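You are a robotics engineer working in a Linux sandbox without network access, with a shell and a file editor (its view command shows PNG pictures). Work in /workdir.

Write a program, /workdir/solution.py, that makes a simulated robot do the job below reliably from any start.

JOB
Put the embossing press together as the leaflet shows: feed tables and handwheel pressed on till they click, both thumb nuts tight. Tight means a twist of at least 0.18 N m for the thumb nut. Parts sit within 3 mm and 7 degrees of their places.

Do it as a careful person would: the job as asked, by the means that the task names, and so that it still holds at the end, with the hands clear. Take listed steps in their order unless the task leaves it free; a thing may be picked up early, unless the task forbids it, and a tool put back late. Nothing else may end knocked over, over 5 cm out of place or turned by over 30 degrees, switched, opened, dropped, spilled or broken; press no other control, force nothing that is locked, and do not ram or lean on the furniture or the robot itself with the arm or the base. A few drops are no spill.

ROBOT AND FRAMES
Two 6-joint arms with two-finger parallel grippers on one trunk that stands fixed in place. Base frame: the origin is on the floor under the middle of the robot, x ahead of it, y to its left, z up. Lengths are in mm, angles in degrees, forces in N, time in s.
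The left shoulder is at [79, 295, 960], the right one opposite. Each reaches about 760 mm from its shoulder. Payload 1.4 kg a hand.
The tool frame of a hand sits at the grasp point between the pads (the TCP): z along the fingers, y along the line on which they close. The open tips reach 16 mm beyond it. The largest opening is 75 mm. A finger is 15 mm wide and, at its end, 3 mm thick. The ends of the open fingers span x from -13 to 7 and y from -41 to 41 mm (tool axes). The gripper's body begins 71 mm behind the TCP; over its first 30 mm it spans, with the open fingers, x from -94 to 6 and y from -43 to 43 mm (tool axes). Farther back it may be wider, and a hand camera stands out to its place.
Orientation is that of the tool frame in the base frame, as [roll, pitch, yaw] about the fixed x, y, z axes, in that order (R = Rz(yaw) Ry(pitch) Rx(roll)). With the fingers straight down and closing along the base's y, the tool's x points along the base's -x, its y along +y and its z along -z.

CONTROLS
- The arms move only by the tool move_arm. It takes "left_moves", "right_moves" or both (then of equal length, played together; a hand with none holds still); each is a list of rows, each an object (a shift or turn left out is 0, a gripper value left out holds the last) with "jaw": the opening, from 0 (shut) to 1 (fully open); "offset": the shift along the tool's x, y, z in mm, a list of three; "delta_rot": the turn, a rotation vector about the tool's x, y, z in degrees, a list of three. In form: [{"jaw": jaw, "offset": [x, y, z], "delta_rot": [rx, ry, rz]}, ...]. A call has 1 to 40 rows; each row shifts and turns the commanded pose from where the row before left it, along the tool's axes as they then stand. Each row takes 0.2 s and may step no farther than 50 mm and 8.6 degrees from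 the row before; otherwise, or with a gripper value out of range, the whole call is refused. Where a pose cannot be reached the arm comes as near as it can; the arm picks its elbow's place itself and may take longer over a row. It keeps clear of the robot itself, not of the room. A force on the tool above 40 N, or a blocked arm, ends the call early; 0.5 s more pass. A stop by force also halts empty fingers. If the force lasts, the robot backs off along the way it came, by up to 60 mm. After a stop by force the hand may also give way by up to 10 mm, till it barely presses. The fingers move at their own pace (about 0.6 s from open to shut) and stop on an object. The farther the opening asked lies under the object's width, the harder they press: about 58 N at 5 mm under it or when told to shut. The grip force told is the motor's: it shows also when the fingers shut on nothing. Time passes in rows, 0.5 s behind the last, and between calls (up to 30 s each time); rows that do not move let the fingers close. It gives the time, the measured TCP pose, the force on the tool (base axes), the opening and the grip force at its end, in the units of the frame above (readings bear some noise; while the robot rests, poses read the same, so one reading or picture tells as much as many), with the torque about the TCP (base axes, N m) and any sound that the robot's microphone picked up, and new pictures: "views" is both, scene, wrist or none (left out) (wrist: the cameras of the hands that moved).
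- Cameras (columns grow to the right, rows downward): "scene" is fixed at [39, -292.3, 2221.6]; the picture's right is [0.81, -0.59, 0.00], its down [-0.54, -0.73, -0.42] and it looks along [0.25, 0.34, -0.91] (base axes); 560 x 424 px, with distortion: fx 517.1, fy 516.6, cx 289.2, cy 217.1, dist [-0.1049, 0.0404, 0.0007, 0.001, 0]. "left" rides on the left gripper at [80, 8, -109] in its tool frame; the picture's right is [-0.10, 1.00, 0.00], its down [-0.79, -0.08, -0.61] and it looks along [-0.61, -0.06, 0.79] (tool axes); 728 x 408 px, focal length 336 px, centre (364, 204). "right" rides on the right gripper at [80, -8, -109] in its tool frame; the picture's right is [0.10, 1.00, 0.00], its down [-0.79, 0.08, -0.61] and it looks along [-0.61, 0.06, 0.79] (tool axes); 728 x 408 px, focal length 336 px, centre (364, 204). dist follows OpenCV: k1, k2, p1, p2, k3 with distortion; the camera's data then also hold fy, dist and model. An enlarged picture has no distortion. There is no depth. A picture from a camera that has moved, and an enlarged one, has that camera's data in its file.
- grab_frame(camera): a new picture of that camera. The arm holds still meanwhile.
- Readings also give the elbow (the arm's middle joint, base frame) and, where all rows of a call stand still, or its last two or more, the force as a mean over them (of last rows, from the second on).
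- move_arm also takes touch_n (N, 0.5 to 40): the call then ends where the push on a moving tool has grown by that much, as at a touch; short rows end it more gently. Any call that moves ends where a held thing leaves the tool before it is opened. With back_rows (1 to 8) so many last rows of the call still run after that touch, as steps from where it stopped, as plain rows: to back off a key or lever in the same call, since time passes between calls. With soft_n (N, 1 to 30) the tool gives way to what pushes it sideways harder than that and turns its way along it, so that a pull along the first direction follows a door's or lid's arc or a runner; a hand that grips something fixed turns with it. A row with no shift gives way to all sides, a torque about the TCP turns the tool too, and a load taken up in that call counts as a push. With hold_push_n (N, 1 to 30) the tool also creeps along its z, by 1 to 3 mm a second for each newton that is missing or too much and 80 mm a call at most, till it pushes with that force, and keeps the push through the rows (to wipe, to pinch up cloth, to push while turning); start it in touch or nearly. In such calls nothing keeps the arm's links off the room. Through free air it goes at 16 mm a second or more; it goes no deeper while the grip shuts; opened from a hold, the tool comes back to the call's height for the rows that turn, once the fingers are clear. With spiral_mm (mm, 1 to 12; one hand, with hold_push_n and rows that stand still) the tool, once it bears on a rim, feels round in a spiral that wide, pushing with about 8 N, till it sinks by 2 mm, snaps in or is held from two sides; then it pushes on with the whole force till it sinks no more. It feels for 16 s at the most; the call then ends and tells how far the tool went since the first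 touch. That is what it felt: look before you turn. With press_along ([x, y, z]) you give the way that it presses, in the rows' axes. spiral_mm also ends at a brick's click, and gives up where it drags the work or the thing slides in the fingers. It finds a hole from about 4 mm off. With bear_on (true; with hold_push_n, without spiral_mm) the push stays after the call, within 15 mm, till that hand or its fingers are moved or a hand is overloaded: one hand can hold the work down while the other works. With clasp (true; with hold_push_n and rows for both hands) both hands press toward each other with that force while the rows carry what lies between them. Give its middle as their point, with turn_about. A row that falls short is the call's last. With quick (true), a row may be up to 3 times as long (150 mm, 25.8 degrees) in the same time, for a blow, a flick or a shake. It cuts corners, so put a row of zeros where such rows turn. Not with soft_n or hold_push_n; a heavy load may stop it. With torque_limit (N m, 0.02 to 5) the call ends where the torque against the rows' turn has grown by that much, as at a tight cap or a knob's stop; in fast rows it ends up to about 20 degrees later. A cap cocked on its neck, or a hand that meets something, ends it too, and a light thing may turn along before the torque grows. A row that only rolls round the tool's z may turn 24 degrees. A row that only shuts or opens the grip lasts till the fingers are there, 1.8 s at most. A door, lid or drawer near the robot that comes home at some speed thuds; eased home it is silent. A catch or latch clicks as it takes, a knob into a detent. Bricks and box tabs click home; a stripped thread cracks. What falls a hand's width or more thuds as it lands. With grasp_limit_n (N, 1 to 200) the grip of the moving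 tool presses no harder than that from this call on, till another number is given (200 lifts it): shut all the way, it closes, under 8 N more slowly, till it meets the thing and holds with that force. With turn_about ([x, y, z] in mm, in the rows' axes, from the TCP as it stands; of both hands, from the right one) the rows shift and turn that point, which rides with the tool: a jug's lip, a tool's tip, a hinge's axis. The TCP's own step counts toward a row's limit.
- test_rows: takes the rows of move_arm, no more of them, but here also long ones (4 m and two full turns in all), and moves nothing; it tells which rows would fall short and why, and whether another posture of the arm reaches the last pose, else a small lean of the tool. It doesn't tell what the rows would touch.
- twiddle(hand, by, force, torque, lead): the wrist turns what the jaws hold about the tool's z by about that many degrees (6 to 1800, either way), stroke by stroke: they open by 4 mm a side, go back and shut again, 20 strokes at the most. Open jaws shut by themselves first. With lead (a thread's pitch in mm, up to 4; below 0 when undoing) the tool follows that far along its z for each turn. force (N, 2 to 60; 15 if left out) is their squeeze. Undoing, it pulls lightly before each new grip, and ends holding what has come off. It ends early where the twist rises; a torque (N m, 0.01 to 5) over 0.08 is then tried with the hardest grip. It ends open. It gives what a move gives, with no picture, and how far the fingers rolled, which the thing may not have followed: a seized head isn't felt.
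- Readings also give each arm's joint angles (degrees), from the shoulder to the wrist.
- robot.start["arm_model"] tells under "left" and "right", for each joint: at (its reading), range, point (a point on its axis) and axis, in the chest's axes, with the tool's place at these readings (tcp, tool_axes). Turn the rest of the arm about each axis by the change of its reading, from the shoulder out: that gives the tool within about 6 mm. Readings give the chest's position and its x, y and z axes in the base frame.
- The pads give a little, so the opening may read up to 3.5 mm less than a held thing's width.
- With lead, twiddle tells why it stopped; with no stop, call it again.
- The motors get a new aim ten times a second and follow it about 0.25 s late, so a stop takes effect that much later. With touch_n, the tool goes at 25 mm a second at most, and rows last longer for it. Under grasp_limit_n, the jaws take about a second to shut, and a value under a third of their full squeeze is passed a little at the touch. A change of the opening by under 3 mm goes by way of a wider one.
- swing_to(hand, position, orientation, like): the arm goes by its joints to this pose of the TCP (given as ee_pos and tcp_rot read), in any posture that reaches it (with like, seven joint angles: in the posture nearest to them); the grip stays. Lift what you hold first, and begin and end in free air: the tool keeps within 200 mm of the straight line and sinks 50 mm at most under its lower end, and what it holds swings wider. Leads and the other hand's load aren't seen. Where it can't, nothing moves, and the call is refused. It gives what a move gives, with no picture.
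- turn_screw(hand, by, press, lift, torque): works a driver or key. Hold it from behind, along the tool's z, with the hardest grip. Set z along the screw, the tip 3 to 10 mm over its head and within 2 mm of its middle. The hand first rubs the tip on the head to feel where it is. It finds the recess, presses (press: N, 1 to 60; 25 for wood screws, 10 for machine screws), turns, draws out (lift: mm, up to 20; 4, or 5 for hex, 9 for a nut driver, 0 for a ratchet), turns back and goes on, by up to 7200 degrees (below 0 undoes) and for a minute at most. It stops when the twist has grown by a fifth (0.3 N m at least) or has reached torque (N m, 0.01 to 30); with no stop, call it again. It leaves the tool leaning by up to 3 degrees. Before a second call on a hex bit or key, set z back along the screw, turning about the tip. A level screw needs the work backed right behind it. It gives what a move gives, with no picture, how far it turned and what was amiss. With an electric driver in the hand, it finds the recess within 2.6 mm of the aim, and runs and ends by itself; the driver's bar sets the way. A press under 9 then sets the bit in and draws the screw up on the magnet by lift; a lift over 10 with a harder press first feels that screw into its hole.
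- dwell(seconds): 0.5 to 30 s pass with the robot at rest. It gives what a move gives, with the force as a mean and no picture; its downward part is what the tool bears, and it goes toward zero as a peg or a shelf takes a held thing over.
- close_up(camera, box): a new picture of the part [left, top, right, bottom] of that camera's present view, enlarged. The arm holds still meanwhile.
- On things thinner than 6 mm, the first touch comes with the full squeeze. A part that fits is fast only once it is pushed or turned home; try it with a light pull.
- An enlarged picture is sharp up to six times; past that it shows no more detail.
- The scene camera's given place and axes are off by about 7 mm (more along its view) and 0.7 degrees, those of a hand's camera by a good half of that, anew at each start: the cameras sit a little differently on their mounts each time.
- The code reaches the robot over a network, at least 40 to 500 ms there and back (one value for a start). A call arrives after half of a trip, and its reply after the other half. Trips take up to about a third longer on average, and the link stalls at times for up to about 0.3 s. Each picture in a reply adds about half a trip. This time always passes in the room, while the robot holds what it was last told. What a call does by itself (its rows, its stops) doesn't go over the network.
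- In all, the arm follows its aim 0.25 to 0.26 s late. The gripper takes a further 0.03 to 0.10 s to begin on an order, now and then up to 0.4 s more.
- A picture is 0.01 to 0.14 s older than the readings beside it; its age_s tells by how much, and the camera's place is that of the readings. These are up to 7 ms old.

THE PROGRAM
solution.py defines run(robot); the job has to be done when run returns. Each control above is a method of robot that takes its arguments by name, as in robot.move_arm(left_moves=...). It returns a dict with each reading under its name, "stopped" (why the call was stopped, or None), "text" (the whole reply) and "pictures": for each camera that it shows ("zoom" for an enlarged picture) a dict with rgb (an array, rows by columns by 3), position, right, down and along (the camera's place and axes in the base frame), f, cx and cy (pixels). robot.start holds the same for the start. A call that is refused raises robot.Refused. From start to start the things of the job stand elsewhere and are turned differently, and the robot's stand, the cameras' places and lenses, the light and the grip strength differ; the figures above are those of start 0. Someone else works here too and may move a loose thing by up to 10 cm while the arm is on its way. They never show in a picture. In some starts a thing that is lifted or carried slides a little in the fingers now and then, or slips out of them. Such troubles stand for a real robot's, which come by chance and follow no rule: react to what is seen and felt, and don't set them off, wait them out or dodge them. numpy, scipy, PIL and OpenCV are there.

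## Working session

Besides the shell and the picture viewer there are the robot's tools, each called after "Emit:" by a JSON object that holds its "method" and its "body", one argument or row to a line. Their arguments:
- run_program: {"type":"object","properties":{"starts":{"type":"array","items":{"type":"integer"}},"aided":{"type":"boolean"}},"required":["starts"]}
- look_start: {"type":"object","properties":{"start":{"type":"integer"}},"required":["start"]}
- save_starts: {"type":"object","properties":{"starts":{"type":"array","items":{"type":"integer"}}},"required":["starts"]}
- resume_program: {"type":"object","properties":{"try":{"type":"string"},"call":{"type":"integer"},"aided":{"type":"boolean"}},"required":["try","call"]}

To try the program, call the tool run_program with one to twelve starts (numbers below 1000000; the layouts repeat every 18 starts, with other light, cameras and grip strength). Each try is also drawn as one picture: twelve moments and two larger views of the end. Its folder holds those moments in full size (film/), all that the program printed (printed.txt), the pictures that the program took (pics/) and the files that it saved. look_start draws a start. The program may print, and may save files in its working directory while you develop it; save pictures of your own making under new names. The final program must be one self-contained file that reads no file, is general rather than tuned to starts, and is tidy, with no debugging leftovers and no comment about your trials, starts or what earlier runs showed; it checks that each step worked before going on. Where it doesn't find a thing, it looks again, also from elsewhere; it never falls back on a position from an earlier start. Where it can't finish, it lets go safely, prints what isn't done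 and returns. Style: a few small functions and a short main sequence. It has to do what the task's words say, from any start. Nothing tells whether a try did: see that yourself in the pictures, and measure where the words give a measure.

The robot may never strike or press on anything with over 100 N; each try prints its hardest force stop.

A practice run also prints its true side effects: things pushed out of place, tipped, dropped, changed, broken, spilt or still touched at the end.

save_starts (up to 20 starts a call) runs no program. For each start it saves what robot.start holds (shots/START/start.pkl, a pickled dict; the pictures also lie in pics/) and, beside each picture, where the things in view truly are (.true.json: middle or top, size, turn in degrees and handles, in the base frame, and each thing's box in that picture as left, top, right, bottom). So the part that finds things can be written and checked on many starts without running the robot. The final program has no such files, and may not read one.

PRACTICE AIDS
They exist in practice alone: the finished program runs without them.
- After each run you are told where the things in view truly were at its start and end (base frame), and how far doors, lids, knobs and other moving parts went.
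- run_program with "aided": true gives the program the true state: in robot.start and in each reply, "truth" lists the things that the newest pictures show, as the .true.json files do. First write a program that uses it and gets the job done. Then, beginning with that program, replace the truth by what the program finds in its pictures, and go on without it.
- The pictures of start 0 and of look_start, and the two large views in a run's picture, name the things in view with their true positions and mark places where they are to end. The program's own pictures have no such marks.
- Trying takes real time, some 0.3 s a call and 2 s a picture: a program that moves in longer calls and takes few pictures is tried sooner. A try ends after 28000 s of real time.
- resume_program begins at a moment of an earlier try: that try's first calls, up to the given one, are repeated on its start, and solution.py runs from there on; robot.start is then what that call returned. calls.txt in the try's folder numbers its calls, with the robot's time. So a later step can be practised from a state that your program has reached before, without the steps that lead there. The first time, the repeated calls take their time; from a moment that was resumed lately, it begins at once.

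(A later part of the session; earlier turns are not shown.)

```bash
cd /workdir && ls && ls dev src && wc src/* && cat src/10_geometry.py src/20_vision.py src/30_search.py
```

```text
__pycache__
dev
pics
runs
shots
solution.py
src
start0
dev:
a.png
all_left0.png
all_left1.png
all_right0.png
all_right1.png
all_scene0.png
all_scene1.png
an1.npy
an1.py
an2.py
an3.py
an4.py
an5.py
b.png
b1.py
b2.py
b3.pkl
b3.py
b4.py
b5.py
b6.py
b7.py
b8.py
b9.py
base.py
build.sh
cal.py
cal2.py
cal3.py
cal4.py
cal5.py
cal6.py
cal7.py
dbg.py
e1.py
e2.py
e3.py
e4.py
ed.py
ex.py
frame.pkl
lib.py
m.py
n1.py
n2.py
ov.py
p1.py
plot.py
smoke.py
src_016
src_018
src_old
sum.sh
t.py
t1.py
t10.py
t2.py
t3.py
t4.py
t4a.txt
t4b.txt
t5.py
t6.py
t7.py
t8.py
t9.py
truth.py
vis.py
w1.py
x.sh
x1.py

src:
10_geometry.py
20_vision.py
30_search.py
40_hand.py
50_plan.py
60_scene.py
70_handling.py
80_fitting.py
90_main.py
  213  1287  9571 src/10_geometry.py
  128   872  6527 src/20_vision.py
  205  1349 10154 src/30_search.py
  238  1529 12538 src/40_hand.py
  156  1104  7430 src/50_plan.py
  162  1089  8858 src/60_scene.py
  193  1219  9598 src/70_handling.py
  243  1277 10970 src/80_fitting.py
   96   369  3525 src/90_main.py
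 1634 10095 79171 total
"""Puts the embossing press together.

Every part is a union of convex solids. The solids serve twice: their edges are
fitted to the hand cameras' pictures, and they keep planned hand poses clear.
Poses are 4x4 matrices in the base frame, in mm; angles are in degrees.
"""
from contextlib import suppress
from dataclasses import dataclass
from functools import lru_cache
from itertools import product

import cv2
import numpy as np
from scipy.optimize import least_squares
from scipy.spatial import ConvexHull
from scipy.spatial.transform import Rotation


# ---------------------------------------------------------------- poses and solids

def pose(p=(0, 0, 0), R=np.eye(3)):
    T = np.eye(4)
    T[:3, :3], T[:3, 3] = R, p
    return T


def shift(x=0, y=0, z=0):
    return pose((x, y, z))


def spin(vector):
    """The rotation by a vector in radians, as a pose."""
    return pose(R=cv2.Rodrigues(np.asarray(vector, float))[0])


def turn(axis, degrees):
    return spin(np.eye(3)["xyz".index(axis)] * np.radians(degrees))


def inv(T):
    return pose(-T[:3, :3].T @ T[:3, 3], T[:3, :3].T)


def apply(T, points):
    return np.asarray(points, float) @ T[:3, :3].T + T[:3, 3]


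def gap(A, B):
    """The shift and the turn (radians) that lead from pose B to pose A, in base axes."""
    return np.r_[A[:3, 3] - B[:3, 3], Rotation.from_matrix(A[:3, :3] @ B[:3, :3].T).as_rotvec()]


def nudge(T, step):
    return pose(T[:3, 3] + step[:3], spin(step[3:])[:3, :3] @ T[:3, :3])


def moved(T, by):
    return pose(by) @ T


def unit(v):
    return v / (np.linalg.norm(v, axis=-1, keepdims=True) + 1e-12)


def apart(A, B):
    """The distance and the angle between two poses."""
    way = gap(A, B)
    return np.linalg.norm(way[:3]), np.degrees(np.linalg.norm(way[3:]))


def box(x0, x1, y0, y1, z0, z1):
    return np.array(list(product((x0, x1), (y0, y1), (z0, z1))), float)


def ring(radius, z, x=0, y=0, sides=28):
    a = np.arange(sides) * 2 * np.pi / sides
    return np.c_[x + radius * np.cos(a), y + radius * np.sin(a), np.full(sides, float(z))]


def rod(radius, z0, z1, x=0, y=0, sides=28):
    return np.vstack([ring(radius, z, x, y, sides) for z in (z0, z1)])


def along_x(points):
    return points[:, [2, 0, 1]]


def prism(x0, x1, outline):
    return np.array([(x, y, z) for x in (x0, x1) for y, z in outline], float)


def paired(solids):
    return solids + [s * [-1, -1, 1] for s in solids]


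class Shape:
    """Convex solids and lines drawn on them, with sample points along all their edges."""

    def __init__(self, solids, lines=(), spacing=1.5):
        self.solids, self.lines, self.planes, edges = solids, lines, [], []
        self.corners = np.vstack([*solids, *(points for points, _ in lines)])
        self.middle, self.half = (self.corners.min(0) + self.corners.max(0)) / 2, np.ptp(self.corners, axis=0) / 2
        self.radius = np.linalg.norm(self.half)
        for corners in solids:
            hull = ConvexHull(corners)
            normals = hull.equations[:, :3]
            self.planes.append(np.unique(hull.equations.round(5) + 0.0, axis=0))
            edges += [(*corners[np.delete(hull.simplices[f], k)], normals[f], normals[g])
                      for (f, k), g in np.ndenumerate(hull.neighbors)
                      if g > f and normals[f] @ normals[g] < 0.9999]
        edges += [(points[i - 1], points[i], normal, normal) for points, normal in lines
                  for i in range(len(points) == 2, len(points))]
        samples = [(a + (b - a) * (k + 0.5) / n, unit(b - a), left, right) for a, b, left, right in edges
                   for n in [max(1, round(np.linalg.norm(b - a) / spacing))] for k in range(n)]
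        P, D, A, B = np.array(samples, float).transpose(1, 0, 2)
        cos = (A * B).sum(1, keepdims=True)
        over_a = self.depth(P + 0.05 * A - 0.15 * unit(B - cos * A)) > 0
        over_b = self.depth(P + 0.05 * B - 0.15 * unit(A - cos * B)) > 0
        beyond = self.depth(P + 0.1 * (A + B)) > 0
        real = ~(over_a | over_b | beyond) | ((over_a != over_b) & beyond)
        self.points, self.runs, self.faces = P[real], D[real], (A[real], B[real])
        self.round = ((cos > 0.86) & (cos < 0.9999))[real, 0]

    def depth(self, points):
        """How deep the points lie inside; below zero outside."""
        inside = [-(points @ q[:, :3].T + q[:, 3]).max(-1) for q in self.planes]
        return np.max(inside + [np.full(points.shape[:-1], -1e3)], axis=0)

    def hides(self, eye, points, grown=-0.12):
        hidden = np.zeros(len(points), bool)
        for q in self.planes:
            rate = (points - eye) @ q[:, :3].T + 1e-12
            t = (grown - q[:, :3] @ eye - q[:, 3]) / rate
            hidden |= np.where(rate < 0, t, 0).max(1) < np.where(rate > 0, t, 1).min(1).clip(max=1)
        return hidden

    def edges_from(self, eye, outline_only=False):
        """The indices of the edge samples that show from a point."""
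        a, b = (((eye - self.points) * normal).sum(1) > 0 for normal in self.faces)
        facing = np.flatnonzero(np.where(self.round | outline_only, a != b, a | b))
        return facing[~self.hides(eye, self.points[facing])]


def joined(pieces):
    """One shape from several (shape, pose)."""
    return Shape([apply(T, corners) for shape, T in pieces for corners in shape.solids],
                 [(apply(T, points), T[:3, :3] @ normal) for shape, T in pieces for points, normal in shape.lines], spacing=2)


def clearance(shape, T, obstacles, enough=12):
    """The smallest distance from a shape to any of the (shape, pose) obstacles, up to `enough`."""
    for other, U in obstacles:
        if np.linalg.norm(apply(T, shape.middle) - apply(U, other.middle)) < shape.radius + other.radius + enough:
            for a, b, relative in ((shape, other, inv(U) @ T), (other, shape, inv(T) @ U)):
                points = apply(relative, a.points)
                points = points[(np.abs(points - b.middle) < b.half + max(enough, 0)).all(1)]
                enough = min(enough, -b.depth(points).max(initial=-enough))
    return enough


# ---------------------------------------------------------------- the kit and the gripper
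# The frame's origin is under the middle of its base; x runs along the rollers, z up.

def frame_shape():
    half = [box(44.1, 56, -21.5, 21.5, 12, 25.2),
            np.vstack([rod(3, 77.2, 94, 50, 13.5, 16), ring(1.6, 96, 50, 13.5, 16)])]
    for s in (1, -1):
        half += [prism(44.1, 56, [(s * 5.5, 25.2), (s * 21.5, 25.2), (s * 21.5, 77.2), (s * 7.5, 77.2), (s * 5.5, 75.2)]),
                 prism(44.1, 56, [(s * 21.5, 12), (s * 30, 12), (s * 21.5, 34)]),
                 box(s * 29.7, s * 32.5, 13.6, 60.6, 12, 16.5),
                 box(-29.7, 29.7, 37.1 + s * 20.7, 37.1 + s * 23.5, 12, 16.5)]
    return Shape([box(-62, 62, -66, 66, 0.7, 12)] + paired(half), spacing=2)


ROLLER = [along_x(rod(14.25, -36.1, 36.1)), along_x(rod(8, -43, 43))]
SHAPES = {
    "frame": frame_shape(),
    "table": Shape([box(-29, 29, -20, 20, -15.2, 15.2)]),
    "steel": Shape(ROLLER + [along_x(rod(5, -62, 63)), along_x(rod(7.9, 63, 66)),
                             along_x(np.vstack([rod(4, 66, 76.4), ring(2.8, 77.9)]))]),
    "brass": Shape(ROLLER + [along_x(rod(5, -62, 62))]),
    "block": Shape([box(-6.9, 6.9, -4.6, 4.6, -9.15, 9.15)] + paired([box(6.9, 10.4, -9.65, 9.65, -5.5, 5.5)]), spacing=1),
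    "bridge": Shape([box(-64, 64, -21.9, 21.9, 0, 7.9)] + paired([box(45.5, 54.5, -4.3, 4.3, -11.6, 0)]),
                    [(ring(3.5, 7.9, 50 * s, 13.5 * s, 16), (0, 0, 1)) for s in (1, -1)]),
    "nut": Shape([apply(turn("z", 15), rod(14.1, -5.85, 5.85, sides=12)), rod(6.9, -10, -5.85)],
                 [(ring(3.4, 5.85, sides=12), (0, 0, 1)), (ring(3.4, -10, sides=12), (0, 0, -1))], spacing=1),
    "wheel": Shape([along_x(apply(turn("z", 11.25), np.vstack([rod(23.85, -8.6, 6.6, sides=16), ring(23.5, 8.6, sides=16)])))],
                   [(along_x(ring(4.3, -8.6)), (-1, 0, 0)), (along_x(ring(9, 9.3)), (1, 0, 0))]),
    "board": Shape([box(-110, 110, -285, 285, -6, 0)], spacing=5),
    "bench": Shape([box(-900, 900, -900, 900, -200, -6)], spacing=900),
    "rest": Shape([rod(38, 0, 14, sides=12)], spacing=6),
    "leaflet": Shape([np.array([(24, 309, -6), (-133, 699, -6), *((x, y, z) for x, y in ((203, 381), (46, 771)) for z in (-6, 260))])],
                     spacing=15),
    "trunk": Shape([box(0, 166, -700, 700, 785, 864), rod(72, 860, 1100, 60, 300, 12), rod(72, 860, 1100, 60, -300, 12)], spacing=15),
}

FINGER_LINES = [[(7, 1.95, 13), (7.4, 5.15, -6)], [(7.4, 5.9, -12), (7.4, 16, -36)],
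                [(-15.7, 0.6, 9), (-37.6, 0.6, -25)], [(6, 0.6, 15), (6, 2.6, 15)]]
FINGER_SECTIONS = [(15, -4, 2.5), (-9, -26, 5.7), (-35, -62, 15.5), (-46, -94, 20.5), (-60, -94, 21)]  # z, back, thickness


def on_both_fingers(points, opening):
    return [(np.array(points, float) + [0, opening / 2, 0]) * [1, s, 1] for s in (1, -1)]


@lru_cache(None)
def gripper_shape(*openings, whole=False):
    """The room that the fingers take at these openings, and their body; the whole hand also has the camera and the wrist."""
    sections = [list(product((7.3, back), (0, thick), (z,))) for z, back, thick in FINGER_SECTIONS]
    fingers = [np.vstack(places) for a, b in zip(sections, sections[1:])
               for places in zip(*(on_both_fingers(a + b, opening) for opening in openings))]
    rest = [box(0, 104, -24, 24, -135, -100), box(-82, -6, -38, 38, -240, -100)] if whole else []
    return Shape(fingers + [box(-94, 0, -43, 43, -100, -54)] + rest, spacing=4)


# ---------------------------------------------------------------- fitting shapes to pictures

class View:
    """A hand camera's picture. `eye` is the camera's pose; `screens` are (shape, pose) that hide things."""

    def __init__(self, picture, eye, screens=()):
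        self.rgb, self.f, self.eye, self.screens = picture["rgb"], picture["f"], eye, list(screens)
        self.centre = np.array([picture["cx"], picture["cy"]]) - 0.5
        self.size = np.array(self.rgb.shape[1::-1])
        self.image = np.log(cv2.GaussianBlur(self.rgb.astype(np.float32), (0, 0), 0.7) + 25)
        self.cache = {}

    def pixels(self, points):
        local = apply(inv(self.eye), points)
        return self.f * local[..., :2] / np.maximum(local[..., 2:], 1) + self.centre

    def ray(self, pixel):
        return unit(self.eye[:3, :3] @ np.r_[(pixel - self.centre) / self.f, 1])

    def shows(self, points, screens=()):
        u = self.pixels(points)
        free = (u > 3).all(1) & (u < self.size - 4).all(1)
        for shape, T in [*self.screens, *screens]:
            if free.any():
                free[free] = ~shape.hides(apply(inv(T), self.eye[:3, 3]), apply(inv(T), points[free]), 0.5)
        return free

    def edges(self, shape, T, screens=(), outline_only=False):
        """The visible edge samples: their indices, pixels and normals in the picture."""
        k = shape.edges_from(apply(inv(T), self.eye[:3, 3]), outline_only)
        k = k[self.shows(apply(T, shape.points[k]), screens)]
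        u = self.pixels(apply(T, shape.points[k]))
        run = unit(self.pixels(apply(T, shape.points[k] + 0.1 * shape.runs[k])) - u)
        return k, u, run[:, ::-1] * [-1, 1]

    def steps(self, u, normals, reach):
        """Where the colour steps along each normal, and by how much."""
        r = np.arange(-reach - 2, reach + 3)
        profile = 0
        for aside in (-1.5, 0, 1.5):
            grid = ((u + aside * normals[:, ::-1] * [1, -1])[:, None] + r[:, None] * normals[:, None]).astype(np.float32)
            profile = profile + cv2.remap(self.image, grid, None, cv2.INTER_LINEAR, borderMode=cv2.BORDER_REPLICATE) / 3
        slope = np.linalg.norm(profile[:, 2:] - profile[:, :-2], axis=2)
        a, b, c = slope[:, :-2], slope[:, 1:-1], slope[:, 2:]
        peak = (b > a) & (b >= c)
        return r[2:-2] + peak * 0.5 * (a - c) / np.minimum(a - 2 * b + c, -1e-9), peak * b


PAD = 160   # pixels round the edge maps


@dataclass
class Fit:
    T: np.ndarray
    score: float = 0.0
    weight: np.ndarray = None   # how firmly the picture fixes the pose
    count: int = 0              # of the edge samples in view


def best(fits):
    return max(fits, key=lambda found: found.score)


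def direction(normals, bins):
    return np.round(np.arctan2(normals[:, 1], normals[:, 0]) / np.pi * bins).astype(int) % bins


def fit(view, shape, T, doubt=(20, 20, 20, 10, 10, 10), axes=np.eye(3), screens=(), ranges=(6, 3.5, 2, 1.2),
        contrast=0.12, outline_only=False, expected=None):
    """Pull a shape's edges onto the picture's. `doubt` is the spread of the expected pose along and about `axes`."""
    expected = T if expected is None else expected
    both = np.kron(np.eye(2), axes)
    prior = both @ np.diag(12 / np.r_[doubt[:3], np.radians(doubt[3:])] ** 2) @ both.T
    R, eye = view.eye[:3, :3], view.eye[:3, 3]
    for spread in ranges:
        k, start, normals = view.edges(shape, T, screens, outline_only)
        if len(k) < 12:
            return Fit(T)
        at, strength = view.steps(start, normals, int(2.5 * spread) + 1)
        strength = strength ** 2 / (strength ** 2 + contrast ** 2)
        for _ in range(5):
            points = apply(T, shape.points[k])
            off = at - ((view.pixels(points) - start) * normals).sum(1)[:, None]
            pull = strength * np.exp(-0.5 * (off / spread) ** 2)
            chosen = np.arange(len(k)), pull.argmax(1)
            local = (points - eye) @ R
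            rate = (np.c_[normals, -(normals * local[:, :2]).sum(1) / local[:, 2]] * view.f / local[:, 2:]) @ R.T
            J = np.c_[rate, np.cross(points - T[:3, 3], rate)]
            weighted = J.T * pull[chosen] / spread ** 2
            T = nudge(T, np.linalg.solve(weighted @ J + prior, weighted @ off[chosen] + prior @ gap(expected, T)))
    return Fit(T, pull[chosen].mean(), weighted @ J, len(k))


def edge_maps(view, bins=8):
    """For each direction of a normal, how much of an edge lies near each pixel."""
    if "edges" not in view.cache:
        gx, gy = (cv2.Sobel(view.image, -1, k, 1 - k) / 4 for k in (1, 0))
        maps = []
        for a in np.arange(bins) * np.pi / bins:
            across, along = (np.linalg.norm(gx * np.cos(b) + gy * np.sin(b), axis=2) for b in (a, a + np.pi / 2))
            m = np.maximum(across - 1.5 * along, 0).astype(np.float32) ** 2
            maps.append(cv2.GaussianBlur(cv2.dilate(m / (m + 0.15 ** 2), np.ones((3, 3))), (0, 0), 1.5))
        view.cache["edges"] = np.pad(maps, ((0, 0), (PAD, PAD), (PAD, PAD)))
    return view.cache["edges"]


def slide(view, shape, T, reach, screens=()):
    """Shift a shape across the picture, by up to `reach` mm, to where its edges match best."""
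    eye, centre = view.eye[:3, 3], apply(T, shape.middle)
    maps, reach = edge_maps(view), min(int(reach * view.f / np.linalg.norm(centre - eye)), PAD)
    _, u, normals = view.edges(shape, T, screens)
    every = len(u) // 250 + 1
    votes = np.zeros((2 * reach + 1,) * 2, np.float32)
    for (x, y), b in zip(u[::every].round().astype(int) + PAD, direction(normals[::every], len(maps))):
        votes += maps[b, y - reach:y + reach + 1, x - reach:x + reach + 1]
    y, x = np.unravel_index(votes.argmax(), votes.shape)
    swing = spin(np.cross(unit(centre - eye), view.ray(view.pixels(centre) + [x - reach, y - reach])))
    return Fit(pose(eye) @ swing @ pose(-eye) @ T, votes.max() / max(len(u[::every]), 12))


def locate(view, shape, T, reach, screens=(), doubt=(6, 6, 6, 2.5, 2.5, 3), axes=np.eye(3)):
    """Find a shape that lies within `reach` mm of its expected pose; far searches also try it rolled and nearer or farther."""
    ray = unit(apply(T, shape.middle) - view.eye[:3, 3])
    tries = product((0, -5, 5), (0, -4, 4)) if reach > 8 else [(0, 0)]
    slid = [slide(view, shape, nudge(T, np.r_[ray * depth, ray * np.radians(roll)]), reach, screens) for depth, roll in tries]
    return best(fit(view, shape, start.T, doubt, axes, screens) for start in sorted(slid, key=lambda found: -found.score)[:3])


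# ---------------------------------------------------------------- searching pictures

BOARD_HEIGHT = 766
CELL = 2.5      # mm, of the map of the table
MAP = np.stack(np.meshgrid(np.arange(150, 750, CELL), np.arange(-550, 550, CELL), BOARD_HEIGHT, indexing="ij"), -1)[:, :, 0]


def silhouette(view, things):
    """The pixels that these (shape, pose) cover."""
    mask = np.zeros(view.rgb.shape[:2], np.uint8)
    for shape, T in things:
        for corners in shape.solids:
            cv2.fillConvexPoly(mask, cv2.convexHull(view.pixels(apply(T, corners)).clip(-9999, 9999).astype(np.int32)), 1)
    return mask


def from_above(view, known=()):
    """The picture's colours on the map, and where on the map neither the hand nor a known thing is in the way."""
    free, u = cv2.erode(1 - silhouette(view, [*view.screens, *known]), np.ones((7, 7))), view.pixels(MAP).astype(np.float32)
    return cv2.remap(view.image, u, None, cv2.INTER_LINEAR), cv2.remap(free, u, None, cv2.INTER_NEAREST) > 0


def blur(mask, mm):
    return cv2.GaussianBlur(mask.astype(np.float32), (0, 0), mm / CELL)


def peak(heat):
    return MAP[np.unravel_index(heat.argmax(), heat.shape)]


def on_board(points, board, margin=0):
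    return (np.abs(apply(inv(board), points)[..., :2]) < SHAPES["board"].half[:2] + margin).all(-1)


def spot_board(view):
    """The dark rectangle on the bright table."""
    colours, free = from_above(view)
    if free.mean() < 0.1:
        return Fit(np.eye(4))
    light = colours.mean(2) - np.percentile(colours.mean(2)[free], 90)
    grey = free & (np.ptp(colours - np.median(colours[free], axis=0), axis=2) < 0.22)
    dark = (grey & (light < -0.4) & (light > -1.3)) * 1.0 - (grey & (light > -0.3))
    fits = []
    for yaw in (-8, 0, 8):
        T = pose(MAP.mean((0, 1))) @ turn("z", yaw)
        pattern = 2.0 * on_board(MAP, T) - on_board(MAP, T, 40)
        heat = cv2.filter2D(dark, -1, pattern, borderType=cv2.BORDER_CONSTANT)
        fits.append(fit_board(view, pose(peak(heat)) @ turn("z", yaw)))
    return max(fits, key=lambda f: f.score)


def fit_board(view, T):
    return fit(view, SHAPES["board"], T, (40, 40, 30, 5, 5, 5), ranges=(20, 14, 9, 6, 4, 2.5, 1.5), contrast=0.5, outline_only=True)


def board_colour(view, board):
    colours, free = from_above(view)
    bare = free & on_board(MAP, board, -8)
    return np.median(colours[bare] if bare.any() else view.image.reshape(-1, 3), axis=0)


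def tinted(tint, colours, light):
    """Which colours have a tint. They count from the board's colour, and their light from that of the surroundings."""
    red, green, blue = np.moveaxis(colours, -1, 0)
    grey = np.ptp(colours, axis=-1) < 0.25
    return {"teal": np.minimum(green, blue) - red > 0.25,
            "purple": (red - green > 0.1) & (blue - green > 0.12),
            "yellow": (red - blue > 0.45) & (green - blue > 0.25),
            "black": grey & (light < -0.3),
            "pale": grey & (light > 0.2)}[tint]


def blobs(view, name, board, known, count):
    """The places near the board where most of a kind's colour lies together."""
    look, (colours, free) = LOOKS[name], from_above(view, known)
    inside, light = on_board(MAP, board), colours.mean(2) * free
    for area in (inside & free, ~inside & free):
        light[area] -= np.median(light[area]) if area.any() else 0
    light -= (cv2.medianBlur((128 + 80 * light).clip(0, 255).astype(np.uint8), 41) - 128.0) / 80
    if look.tint == "pale":     # on the white table, shaded faces show it
        light = np.where(inside | (light < -0.7), light, 1.7 * abs(light))
    near = on_board(MAP, board, 190) & (np.linalg.norm(MAP - view.eye[:3, 3], axis=2) < 400 + 3 * look.size)
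    mask = tinted(look.tint, colours - board_colour(view, board), light) & free & near
    mask = cv2.morphologyEx(mask.astype(np.uint8), cv2.MORPH_OPEN, np.ones((3, 3) if look.size > 30 else (2, 2)))
    heat = (blur(mask, look.size / 3) - blur(mask, look.size)) * (0.6 + 0.4 * blur(on_board(MAP, board, 70), 30))
    for _ in range(count):
        if heat.max() < 0.1:
            return
        place, eye = peak(heat), view.eye[:3, 3]
        heat[np.linalg.norm(MAP - place, axis=2) < max(look.size, 30)] = 0
        yield place + (eye - place) * look.middle / (eye - place)[2]


def lying(shape, R, floor):
    """The pose of a shape that is turned so and touches the floor, over the origin."""
    return shift(z=floor - apply(R, shape.corners)[:, 2].min()) @ R


def floor_gap(shape, T, board):
    """How far a shape hangs over the board or the table; below zero it is sunk in."""
    corners = apply(T, shape.corners)
    return (corners[:, 2] - board[2, 3] + 6 * ~on_board(corners, board)).min()


def raised_along_sight(view, T, by):
    sight = T[:3, 3] - view.eye[:3, 3]
    return moved(T, sight * by / sight[2])


def merit(view, shape, found, screens):
    """A fit's score, weighed by how clearly the colour steps across its outline, all round and where it is weakest."""
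    _, u, normals = view.edges(shape, found.T, screens, outline_only=True)
    if len(u) < 12:
        return 0

    def step(image, pixels):
        sides = cv2.remap(image, np.float32([u + pixels * normals, u - pixels * normals]), None, cv2.INTER_NEAREST,
                          borderMode=cv2.BORDER_REPLICATE)
        return np.linalg.norm((1.0 * sides[0] - sides[1]).reshape(len(u), -1), axis=1)

    width = max(2.5, view.f / 260)
    outer = step(silhouette(view, [(shape, found.T)]), width) > 0
    contrast = np.minimum(step(view.image, width), step(view.image, 0.6 * width))[outer] ** 2
    support, bins = contrast / (contrast + 0.2 ** 2), direction(normals[outer], 4)
    parts = [support[bins == b].mean() for b in set(bins) if np.mean(bins == b) > 0.12]
    return found.score * (support.mean() + min(parts)) / 2 if parts else 0


def recognise(view, name, shape, place, board, known):
    """The best fit of a shape near a place, of all the ways in which it can lie."""
    eye, look, slid = view.eye[:3, 3], LOOKS[name], []
    floor = board[2, 3] - (0 if on_board(place, board, 15) else 6)
    for rest, period in look.rests:
        for yaw in np.arange(0, period, 10 if shape.radius > 60 else 15):
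            T = lying(shape, turn("z", yaw) @ rest, floor)
            middle = apply(T, shape.middle)
            T = moved(T, place + (eye - place) * (middle - place)[2] / (eye - place)[2] - middle)
            slid.append(slide(view, shape, T, look.size / 2, known))
    fits = [fit(view, shape, start.T, (12, 12, 12, 9, 9, 9), screens=known, ranges=(9, 6, 3.5, 2, 1.2))
            for start in sorted(slid, key=lambda found: -found.score)[:12]]
    return max(fits, key=lambda found: merit(view, shape, found, known))


def belief(view, name, found, known, grey):
    """From 1 up, a fit is as clear as a good one of its kind, mostly in sight and filled with its kind's colour."""
    shape, look = SHAPES[name], LOOKS[name]
    colours = view.image[silhouette(view, [(shape, found.T)]) > silhouette(view, view.screens)] - grey
    if not found.count or not len(colours):
        return 0
    seen = found.count / len(shape.edges_from(apply(inv(found.T), view.eye[:3, 3])))
    share = tinted(look.tint, colours, colours.mean(1)).mean()
    return merit(view, shape, found, known) / look.clear * min(1, seen / 0.9) * min(1, share / look.share)


def lettering(view, frame):
    """Evidence that the maker's name is on the side of the frame that the leaflet shows in front."""
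    evidence, spots = 0, np.array(list(product(np.arange(-55, 55, 0.7), [66], (5, 6, 7, 8))))
    for side in (-1, 1):
        face = apply(frame, spots * [1, side, 1])
        facing, shown = unit(view.eye[:3, 3] - face.mean(0)) @ frame[:3, 1] * side, view.shows(face)
        if facing > 0.2 and shown.mean() > 0.8:
            red, green, _ = cv2.remap(view.image, view.pixels(face[shown]).astype(np.float32)[None], None, cv2.INTER_LINEAR)[0].T
            teal, out = green - red, abs(spots[shown, 0])
            lettered = np.mean(teal[out < 24] < 0.55 * np.median(teal[out > 33])) > 0.12
            evidence += facing * (-side if lettered else side)
    return evidence


def cap_outward(view, wheel):
    """The wheel's pose with its cap on the side that the picture shows it on, and how squarely a face is seen."""
    facing = unit(view.eye[:3, 3] - wheel[:3, 3]) @ wheel[:3, 0]
    face = apply(wheel, along_x(np.vstack([ring(r, 9 * np.sign(facing), sides=4 * r) for r in range(1, 19)])))
    red, green, blue = cv2.remap(view.image, view.pixels(face).astype(np.float32)[None], None, cv2.INTER_LINEAR)[0].T
    purple, middle = red + blue - 2 * green, np.linalg.norm(face - face.mean(0), axis=1) < 12.5
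    plain = np.mean(abs(purple[middle] - np.median(purple[~middle])) > 0.5 * np.median(purple[~middle]))
    return wheel @ turn("z", 180 * ((plain > 0.3) != (facing > 0))), abs(facing) * view.shows(face).mean()


@dataclass
class Look:
    """How a kind of thing looks when it lies about."""
    tint: str
    size: float
    middle: float           # the height of its middle over the board
    clear: float = 0.5      # the merit of a good fit
    share: float = 0.8      # of its pixels that have the tint
    rests: tuple = ()       # the ways it can lie, each with the turn after which it looks the same


LEVEL = np.eye(4)
SURE = 0.45     # the score from which a fit near the expected pose counts
LOOKS = {
    "frame": Look("teal", 110, 25, rests=[(LEVEL, 180)]),
    "bridge": Look("teal", 60, 15, 0.65, 0.8, [(LEVEL, 180)]),
    "wheel": Look("purple", 45, 24, 0.5, 0.9, [(LEVEL, 360)]),
    "nut": Look("purple", 28, 9, 0.42, 0.85, [(LEVEL, 30), (turn("x", 31), 360)]),
    "brass": Look("yellow", 45, 14, 0.4, 0.5, [(LEVEL, 180)]),
    "steel": Look("pale", 50, 14, 0.36, 0.35, [(LEVEL, 360)]),
    "table": Look("pale", 50, 15, 0.48, 0.65, [(LEVEL, 180), (turn("x", 10), 360), (turn("y", 9), 360)]),
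    "block": Look("black", 24, 9, 0.42, 0.45, [(LEVEL, 180), (turn("x", 30), 360), (turn("y", 40), 360), (turn("y", 90), 180),
                                               (turn("x", 90), 180)]),
    "rest": Look("yellow", 45, 10),
}
```

```bash
cd /workdir && cat src/40_hand.py src/50_plan.py
```

```text
# ---------------------------------------------------------------- the arms

UP = np.array([0, 0, 1.0])
DOWN = turn("y", 180)
LIMITS = np.array([(-140, 140), (-88, 118), (38, 175), (-88, 88), (-88, 88), (-118, 118)])  # a straighter elbow is unsteady
FRICTION = np.array([0.27, 0.85, 0.4, 0.45, 0.45, 0.42])   # degrees by which a moving joint trails its aim
STIFFNESS = np.array([80, 80, 80, 10, 10, 10]) * 1000      # N mm a radian
TRAVEL_HEIGHT = BOARD_HEIGHT + 150


class Trouble(Exception):
    """Something went wrong that a fresh try may mend."""


class Lost(Trouble):
    """A part has to be looked for again."""

    def __init__(self, part, reason):
        super().__init__(reason)
        self.part = part


def tool_pose(q, shoulder):
    """Forward kinematics. Joints: swivel, shoulder, elbow, wrist pitch, wrist tilt, roll."""
    return (pose(shoulder) @ turn("z", q[0]) @ shift(20) @ turn("y", q[1]) @ shift(z=264) @ turn("y", q[2])
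            @ shift(-60, 0, 245) @ turn("y", q[3]) @ shift(z=74) @ turn("x", q[4]) @ turn("z", q[5]) @ shift(44, 0, 166.7))


def joints(T, shoulder):
    """Inverse kinematics for one pose or an array of them."""
    x, z = T[..., :3, 0], T[..., :3, 2]
    wrist = T[..., :3, 3] - 44 * x - 166.7 * z - shoulder
    swivel = np.arctan2(wrist[..., 1], wrist[..., 0])
    c, s = np.cos(swivel), np.sin(swivel)
    tilt = np.arcsin(np.clip(z[..., 0] * s - z[..., 1] * c, -1, 1))
    pitch = np.arctan2(z[..., 0] * c + z[..., 1] * s, z[..., 2]) % (2 * np.pi)
    out = np.hypot(wrist[..., 0], wrist[..., 1]) - 20 - 74 * np.sin(pitch)
    up = wrist[..., 2] - 74 * np.cos(pitch)
    forearm = np.hypot(60, 245)
    bend = np.arccos(np.clip((out ** 2 + up ** 2 - 264 ** 2 - forearm ** 2) / (2 * 264 * forearm), -1, 1))
    lift = np.arctan2(out, up) - np.arctan2(forearm * np.sin(bend), 264 + forearm * np.cos(bend))
    elbow = bend + np.arctan2(60, 245)
    ahead = np.stack([c * np.cos(pitch), s * np.cos(pitch), -np.sin(pitch)], -1)
    roll = np.arctan2((np.cross(ahead, x) * z).sum(-1), (ahead * x).sum(-1))
    return np.degrees(np.stack([swivel, lift, elbow, pitch - lift - elbow, tilt, roll], -1))


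def between(A, B, step, swing):
    """Poses on the straight way from A to B, at most `step` mm and `swing` degrees apart."""
    way = gap(B, A)
    count = int(max(np.linalg.norm(way[:3]) / step, np.degrees(np.linalg.norm(way[3:])) / swing) - 1e-6) + 1
    return [nudge(A, way * (k + 1) / count) for k in range(count)]


class Hand:
    """One arm. `read` and `aim` are the poses that its motors report and were told; `pose` is where it truly is."""

    def __init__(self, robot, side):
        self.robot, self.side, self.sign = robot, side, 1 if side == "left" else -1
        self.shoulder = np.array([60, 300 * self.sign, 960.0])
        self.bias, self.trim = np.zeros(6), np.zeros(6)     # by joint: of the readings, and of the commands
        self.held, self.parked, self.heard = None, False, ""
        self.note(robot.start)
        self.aim = self.read
        self.mount_camera(robot.start["pictures"][side])

    def note(self, reply):
        position, rotation, self.torque, self.width = (
            reply[f"{self.side}_{key}"] for key in ("ee_pos", "tcp_rot", "torque", "grip_width"))
        self.read = pose(position, Rotation.from_euler("xyz", rotation, degrees=True).as_matrix())
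        self.heard += "".join(line for line in reply["text"].splitlines() if line.startswith("heard"))
        return reply

    def mount_camera(self, picture):
        """Find how the camera sits from where it sees the fingers."""
        axes = Rotation.from_matrix(np.c_[picture["right"], picture["down"], picture["along"]]).as_matrix()
        nominal = inv(self.read) @ pose(picture["position"], axes)
        lines = [(line, (1, 0, 0)) for points in FINGER_LINES for line in on_both_fingers(points, self.width)]
        view, fingers = View(picture, nominal), Shape([], lines, spacing=0.7)
        found = best(fit(view, fingers, shift(x, y), (4, 4, 4, 0.03, 0.03, 0.03), ranges=(8, 5, 3, 2, 1.2))
                     for x, y in product((-4, 0, 4), repeat=2))
        self.mount = inv(found.T) @ nominal
        self.focal, self.half = picture["f"], np.array([picture["cx"], picture["cy"]])

    @property
    def q(self):
        return joints(self.read, self.shoulder)

    @property
    def pose(self):
        return tool_pose(self.q + self.bias, self.shoulder)

    def solve(self, T):
        """The joint readings at which the tool truly has a pose."""
        return joints(T, self.shoulder) - self.bias

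    def reading_for(self, T):
        return tool_pose(self.solve(T), self.shoulder)

    def margin(self, T):
        """How many degrees the joints have to spare at a pose; below zero it is out of reach."""
        q = self.solve(T)
        return np.minimum(q - LIMITS[:, 0], LIMITS[:, 1] - q).min(-1)

    def meets_trunk(self, T):
        return clearance(gripper_shape(75, whole=True), self.reading_for(T), [(SHAPES["trunk"], np.eye(4))], 3) < 3

    def leant(self, T, degrees):
        """The pose with its fingers leant away from the shoulder."""
        return nudge(T, np.r_[0, 0, 0, unit(np.cross(T[:3, 3] - self.shoulder, UP)) * np.radians(degrees)])

    def raised(self, T, height=TRAVEL_HEIGHT):
        """The pose over T at a height, leant as far as the wrist needs."""
        options = np.array([self.leant(moved(T, UP * max(0, height - T[2, 3])), lean) for lean in range(0, 60, 3)])
        return options[self.margin(options).clip(max=3).argmax()]

    def column(self, T):
        """The way up from a pose to the height of travel."""
        return [self.raised(T, height) for height in np.arange(TRAVEL_HEIGHT, T[2, 3] + 8, -16)[::-1]]

    def viewpoint(self, target, yaw, distance):
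        """A high pose from which the camera sees the target past the fingers."""
        options = []
        for lean, aside, scale in product(range(-10, 60, 10), (0, 20, -20, 45, -45), (1, 0.85, 1.15)):
            R = pose(R=self.leant(pose(target) @ turn("z", yaw + aside) @ DOWN, lean)[:3, :3])
            T = moved(R, target - apply(R @ self.mount, unit(np.array([0, -0.2, 1])) * distance * scale))
            if T[2, 3] >= TRAVEL_HEIGHT and self.margin(T) > 4:
                options.append(((lean / 25) ** 2 + (aside / 20) ** 2 + abs(scale - 1) / 0.15, T))
        return next((T for _, T in sorted(options, key=lambda option: option[0]) if not self.meets_trunk(T)), None)

    @property
    def empty(self):
        return not self.held or self.width < min(KINDS[self.held.kind].widths.values()) - 6

    @property
    def clicked(self):
        return self.heard.rfind("snap") > self.heard.rfind("pop")

    def check(self, reply):
        if reply["stopped"] or (self.held and self.empty):
            raise Trouble(f"the {self.side} arm: {reply['stopped'] or 'the part has slipped out'}")

    def follow(self, aims=(), opening=None, rest=0, **options):
        """Command the tool through these aims."""
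        aims = [T for A, B in zip([self.aim, *aims], aims) for T in between(A, B, 45, 8.4)]
        aims += [aims[-1] if aims else self.aim] * rest
        for first in range(0, len(aims), 40):
            chunk = aims[first:first + 40]
            steps = [gap(inv(A) @ B, np.eye(4)) for A, B in zip([self.aim, *chunk], chunk)]
            rows = [{"offset": s[:3].round(3).tolist(), "delta_rot": np.degrees(s[3:]).round(4).tolist()} for s in steps]
            if opening is not None:
                rows[0]["jaw"] = float(np.clip(opening / 75, 0, 1))
            reply = self.note(self.robot.move_arm(**{f"{self.side}_moves": rows}, **options))
            self.aim = self.read if reply["stopped"] or "out of reach" in reply["text"] else chunk[-1]
            self.check(reply)

    def jaws(self, opening, force=200):
        self.follow(opening=opening, rest=3, grasp_limit_n=force)

    def give(self, q, force=(0, 0, 0), torque=(0, 0, 0)):
        """How far the soft joints must be led for the tool to bear its load and push with a force (N) and a torque (N mm)."""
        T = tool_pose(q, self.shoulder)
        weight = UP * (KINDS[self.held.kind].weight if self.held else 0)
        lever = T[:3, :3] @ self.held.grip[:3, 3] if self.held else np.zeros(3)
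        rates = np.array([gap(tool_pose(q + 0.01 * e, self.shoulder), T) for e in np.eye(6)]) / np.radians(0.01)
        return np.degrees(rates @ np.r_[weight + force, np.cross(lever, weight) + torque] / STIFFNESS)

    def glide(self, goals, step=3, swing=3, push=(0, 0, 0), **options):
        """Move through true poses, each joint led by its friction, its load and a push."""
        path = self.solve(np.array([T for A, B in zip([self.pose, *goals], goals) for T in between(A, B, step, swing)]))
        lead = joints(self.aim, self.shoulder) - self.q - self.trim - self.give(self.q)
        strained, lead = lead - lead.clip(-FRICTION, FRICTION), lead.clip(-FRICTION, FRICTION)
        aims = []
        for k, change in enumerate(np.diff([self.q, *path], axis=0)):
            lead, share = (lead + 4 * change).clip(-FRICTION, FRICTION), min(1, (k + 1) / 2)
            effort = self.give(path[k], share * np.array(push)) + (1 - share) * strained
            aims.append(tool_pose(path[k] + self.trim + lead + effort, self.shoulder))
        self.follow(aims, **options)

    def land(self, T, tries=1, way=UP, up=7, side=3, tolerance=0.5):
        """Come to a pose exactly: always from the same side, and again with what was missed added."""
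        top = moved(T, way * up + side * unit(np.cross(UP, T[:3, 3] - self.shoulder)))
        for _ in range(tries):
            far = apart(top, self.pose)[0] > 14
            self.glide(between(self.pose, top, 15 if far else 5, 5) + between(top, T, 2.5, 2), 16, 6)
            miss = gap(T, self.pose)
            if np.linalg.norm(miss[:3]) > 14:
                raise Trouble(f"the {self.side} hand is held up")
            self.trim += 0.5 * (self.solve(T) - self.q)
            along = miss[:3] @ way
            if np.abs(miss[:3] - way * along).max() < tolerance and abs(along) < 2 and apart(T, self.pose)[1] < 1:
                return

    def rise(self):
        if self.pose[2, 3] < TRAVEL_HEIGHT - 15:
            self.glide(self.column(self.pose), 17, 8)

    def travel(self, T, opening=None):
        """Go by the joints to a high pose. The last, absolute command makes the aim certain again."""
        self.rise()
        a, b, self.parked = self.q + self.bias, joints(T, self.shoulder), False
        path = [self.raised(tool_pose(q, self.shoulder)) for q in np.linspace(a, b, int((abs(a - b) / [4, 4, 4, 6, 6, 7.5]).max()) + 2)[1:]]
        self.follow([self.reading_for(P) for P in path], opening)
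        aim, self.trim = self.reading_for(T), np.zeros(6)
        with suppress(self.robot.Refused):
            reply = self.note(self.robot.swing_to(hand=self.side, position=aim[:3, 3].tolist(),
                                                  orientation=Rotation.from_matrix(aim[:3, :3]).as_euler("xyz", True).tolist()))
            self.aim = self.read if reply["stopped"] else aim
            self.check(reply)

    def descend(self, T, opening=None, **landing):
        """Travel to over a pose and come down to it."""
        column = self.column(T)[::-1] or [T]
        self.travel(column[0], opening)
        if column[2:]:
            self.glide(column[1:-1], 17, 8)
        self.land(T, **landing)

    def park(self):
        if not self.parked:
            self.travel(shift(230, 440 * self.sign, 980) @ turn("z", 30 * self.sign) @ DOWN)
            self.parked = True

    def look(self, points=None, border=25):
        """A picture, enlarged around these points if any are given."""
        eye = self.pose @ self.mount
        if points is None:
            picture = self.robot.grab_frame(camera=self.side)["pictures"][self.side]
        else:
            local = apply(inv(eye), points)
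            u = np.clip(self.focal * local[:, :2] / np.maximum(local[:, 2:], 1), -self.half, self.half)
            reach = self.half * np.clip(((np.ptp(u, axis=0) / 2 + border) / self.half).max(), 0.2, 0.98)
            centre = self.half + np.clip((u.min(0) + u.max(0)) / 2, reach - self.half, self.half - reach)
            area = np.r_[centre - reach, centre + reach].round().astype(int).tolist()
            picture = self.robot.close_up(camera=self.side, box=area)["pictures"]["zoom"]
        return View(picture, eye, [(gripper_shape(round(self.width)), self.pose)])


# ---------------------------------------------------------------- choosing grasps

@dataclass
class Kind:
    """How a kind of part is held and put in. Heights count from its seat, along the way in."""
    widths: dict        # by the yaw of the fingers' closing line, 0 for the part's y
    centres: list       # the points that the pads may close on
    shifts: tuple       # of the grasp, across the closing line
    stances: list       # turns that leave the part looking the same
    entry: float = 0    # where it first meets the press
    sunk: float = 0     # where it is surely in
    release: float = 0  # where the fingers let go
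    weight: float = 0   # N
    slack: float = 7    # by how much the fingers open to let go
    roll: float = 0     # where the wrist had best stand at the seat
    way: tuple = (0, 0, 1)
    skews: tuple = (0,)         # by how much the closing fingers may have to swivel it
    tilts: tuple = (-50, 50)    # of the grasps with which it hangs well and the camera sees it go in


HALF_TURNS = [np.eye(4), turn("z", 180)]
ROLLS = [turn("x", a) for a in (0, 12, -12, 24, -24)]
KINDS = {
    "frame": Kind({90: 11.9}, [(50, 0, 57), (-50, 0, 57)], (0,), [np.eye(4)], weight=15.8, slack=20, tilts=(-40, 40)),
    "table": Kind({0: 40, 90: 58}, [(0, 0, 2)], (0, 9, -9), HALF_TURNS, 4.5, 2.8, slack=12),
    "steel": Kind({0: 28}, [(0, 0, 1.5)], (0, -10, 10, 20), ROLLS, 54, 45, 21, 2.5),
    "block": Kind({90: 21, 0: 20}, [(0, 0, 2), (0, 0, 4.5)], (0,),
                  [a @ b for a in HALF_TURNS for b in (np.eye(4), turn("x", 180))], 42, 38.5, 6.5),
    "brass": Kind({0: 28}, [(0, 0, 0)], (0, -10, 10, 20), [a @ b for a in HALF_TURNS for b in ROLLS], 25, 16, -1, 2.3),
    "bridge": Kind({0: 43.8}, [(0, 0, 5)], (0,), HALF_TURNS, 19, 15, weight=1.2, skews=(0, 20, -20), tilts=(0, 40)),
    "nut": Kind({0: 27}, [(0, 0, 1), (0, 0, 3.5)], (0,), [turn("z", a) for a in range(0, 360, 30)], 10, 8.2, 4,
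                slack=17, roll=-85, tilts=(-20, 10)),
    "wheel": Kind({0: 47}, [(0, 0, 0)], (0,), [turn("x", a) for a in np.arange(0, 360, 22.5)], 12, 6, slack=14, way=(1, 0, 0)),
}
PAD_CENTRE = 9      # mm ahead of the TCP
TURNING_GRIP = turn("y", -15) @ DOWN @ shift(z=-11.3)    # on a nut; it puts the wrist right over the stud
HOVER = 42          # mm over a grasp, where the hand takes its last look


@dataclass(eq=False)
class Part:
    kind: str
    T: np.ndarray
    grip: np.ndarray = None     # its pose in the tool's axes while a hand holds it
    seat: np.ndarray = None     # its pose in the frame's axes once it is in
    job: object = None          # its fitting, from the moment when a catch or a thread holds it

    @property
    def shape(self):
        return SHAPES[self.kind]


@dataclass
class Grasp:
    T: np.ndarray       # the tool in the part's axes
    width: float
    tilt: float = 0
    skew: float = 0
    cost: float = 0

    @property
    def opening(self):
        return min(75, self.width + 14 + abs(self.skew) // 2)

    @property
    def take(self):
        """The tool in the part's axes before the fingers close."""
        return turn("z", self.skew) @ self.T


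@dataclass
class Move:
    """Which hand takes a part how, from which pose to which."""
    cost: float = np.inf
    hand: Hand = None
    part: Part = None
    grasp: Grasp = None
    start: np.ndarray = None
    goal: np.ndarray = None
    seat: np.ndarray = None     # the goal in the frame's axes, if it is a seat


@lru_cache(None)
def grasps(name):
    kind = KINDS[name]
    return [Grasp(pose(centre) @ turn("z", yaw + side) @ shift(-forward) @ turn("y", tilt) @ DOWN @ shift(z=-PAD_CENTRE),
                  width, tilt, skew, abs(forward) / 15 + abs(skew) / 4 + (centre[2] - kind.centres[0][2]) * 0.8)
            for (yaw, width), centre, side, forward, tilt, skew
            in product(kind.widths.items(), kind.centres, (0, 180), kind.shifts, range(-180, 180, 10), kind.skews)]


def working_grasps(name):
    low, high = KINDS[name].tilts
    return [grasp for grasp in grasps(name) if low <= grasp.tilt <= high and (name != "block" or grasp.width > 20)]


def stroke(hand, nut):
    """The longest run of tool poses, clockwise round a nut, that a hand reaches."""
    tools = np.array([nut @ turn("z", -yaw) @ TURNING_GRIP for yaw in np.arange(0, 720, 7.5)])
    runs = np.flatnonzero(np.diff(np.r_[False, hand.margin(tools) > 4, False])).reshape(-1, 2)
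    return max((list(tools[first:last]) for first, last in runs), key=len, default=[])


def strain(hand, tools, lifts, roll=0):
    """What it costs an arm to take each of these poses and to lift it; infinite where it can't."""
    margin = np.min([hand.margin(pose(lift) @ tools) for lift in lifts], axis=0)
    lean = np.degrees(np.arccos(-tools[..., 2, 2].clip(-1, 1)))
    cost = ((16 - margin).clip(min=0) / 8) ** 2 + (lean / 28) ** 2 + 3 * abs(tools[..., 2, 1])
    cost += ((hand.solve(tools)[..., 5] - roll) / (35 if roll else 150)) ** 2
    return np.where((margin < 3) | (lean > 65), np.inf, cost)


def crowding(hand, poses, openings, obstacles):
    """What it costs a hand to pass these poses among the obstacles; infinite if it can't."""
    room = 7
    for T in poses:
        room = clearance(gripper_shape(*openings, whole=True), T, obstacles, room)
        if room < 0 or hand.meets_trunk(T):
            return np.inf
    return ((7 - room) / 2.5) ** 2 + 4 * max(0, 1.5 - room)


def roomiest(hand, tools, costs, limit, lifts, openings, obstacles):
    """Of these tool poses, the one that costs least with its crowding, if under the limit."""
    choice = np.inf, None
    for k in np.argsort(costs)[:12]:
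        if costs[k] < min(limit, choice[0]):
            poses = [moved(tools[k], lift) for lift in lifts]
            poses.append(hand.raised(poses[-1], poses[-1][2, 3] + 45))
            choice = min(choice, (costs[k] + crowding(hand, poses, openings, obstacles), k), key=lambda c: c[0])
    return choice


def plan_move(part, choices, goals, prices, lifts, obstacles, limit=np.inf, roll=0):
    """The cheapest way to take a part, by one of these grasps, to one of these goals. Each hand has its prices for the goals."""
    kind, takeoff, options = KINDS[part.kind], [0 * UP, 18 * UP, HOVER * UP], []
    starts, tools = part.T @ np.array(kind.stances), np.array([grasp.T for grasp in choices])[:, None]
    for hand, price in prices.items():
        picks = strain(hand, starts @ np.array([grasp.take for grasp in choices])[:, None], takeoff)
        usable = np.flatnonzero(picks.min(1) < limit)
        for k, there in zip(usable, strain(hand, goals @ tools[usable], lifts, roll) + price):
            options.append((choices[k].cost + picks[k].min() + there.min(), hand, choices[k], picks[k], there))
    move = Move()
    for least, hand, grasp, here, there in sorted(options, key=lambda option: option[0]):
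        spare = min(limit, move.cost) - grasp.cost
        if least - grasp.cost >= spare:
            break
        b, goal = roomiest(hand, goals @ grasp.T, there, spare - here.min(), lifts,
                           (grasp.width, grasp.width + kind.slack), obstacles)
        if b < spare:
            a, start = roomiest(hand, starts @ grasp.take, here, spare - b, takeoff, (grasp.width, grasp.opening), obstacles)
            if a + b < spare:
                move = Move(grasp.cost + a + b, hand, part, grasp, starts[start], goals[goal])
    return move
```

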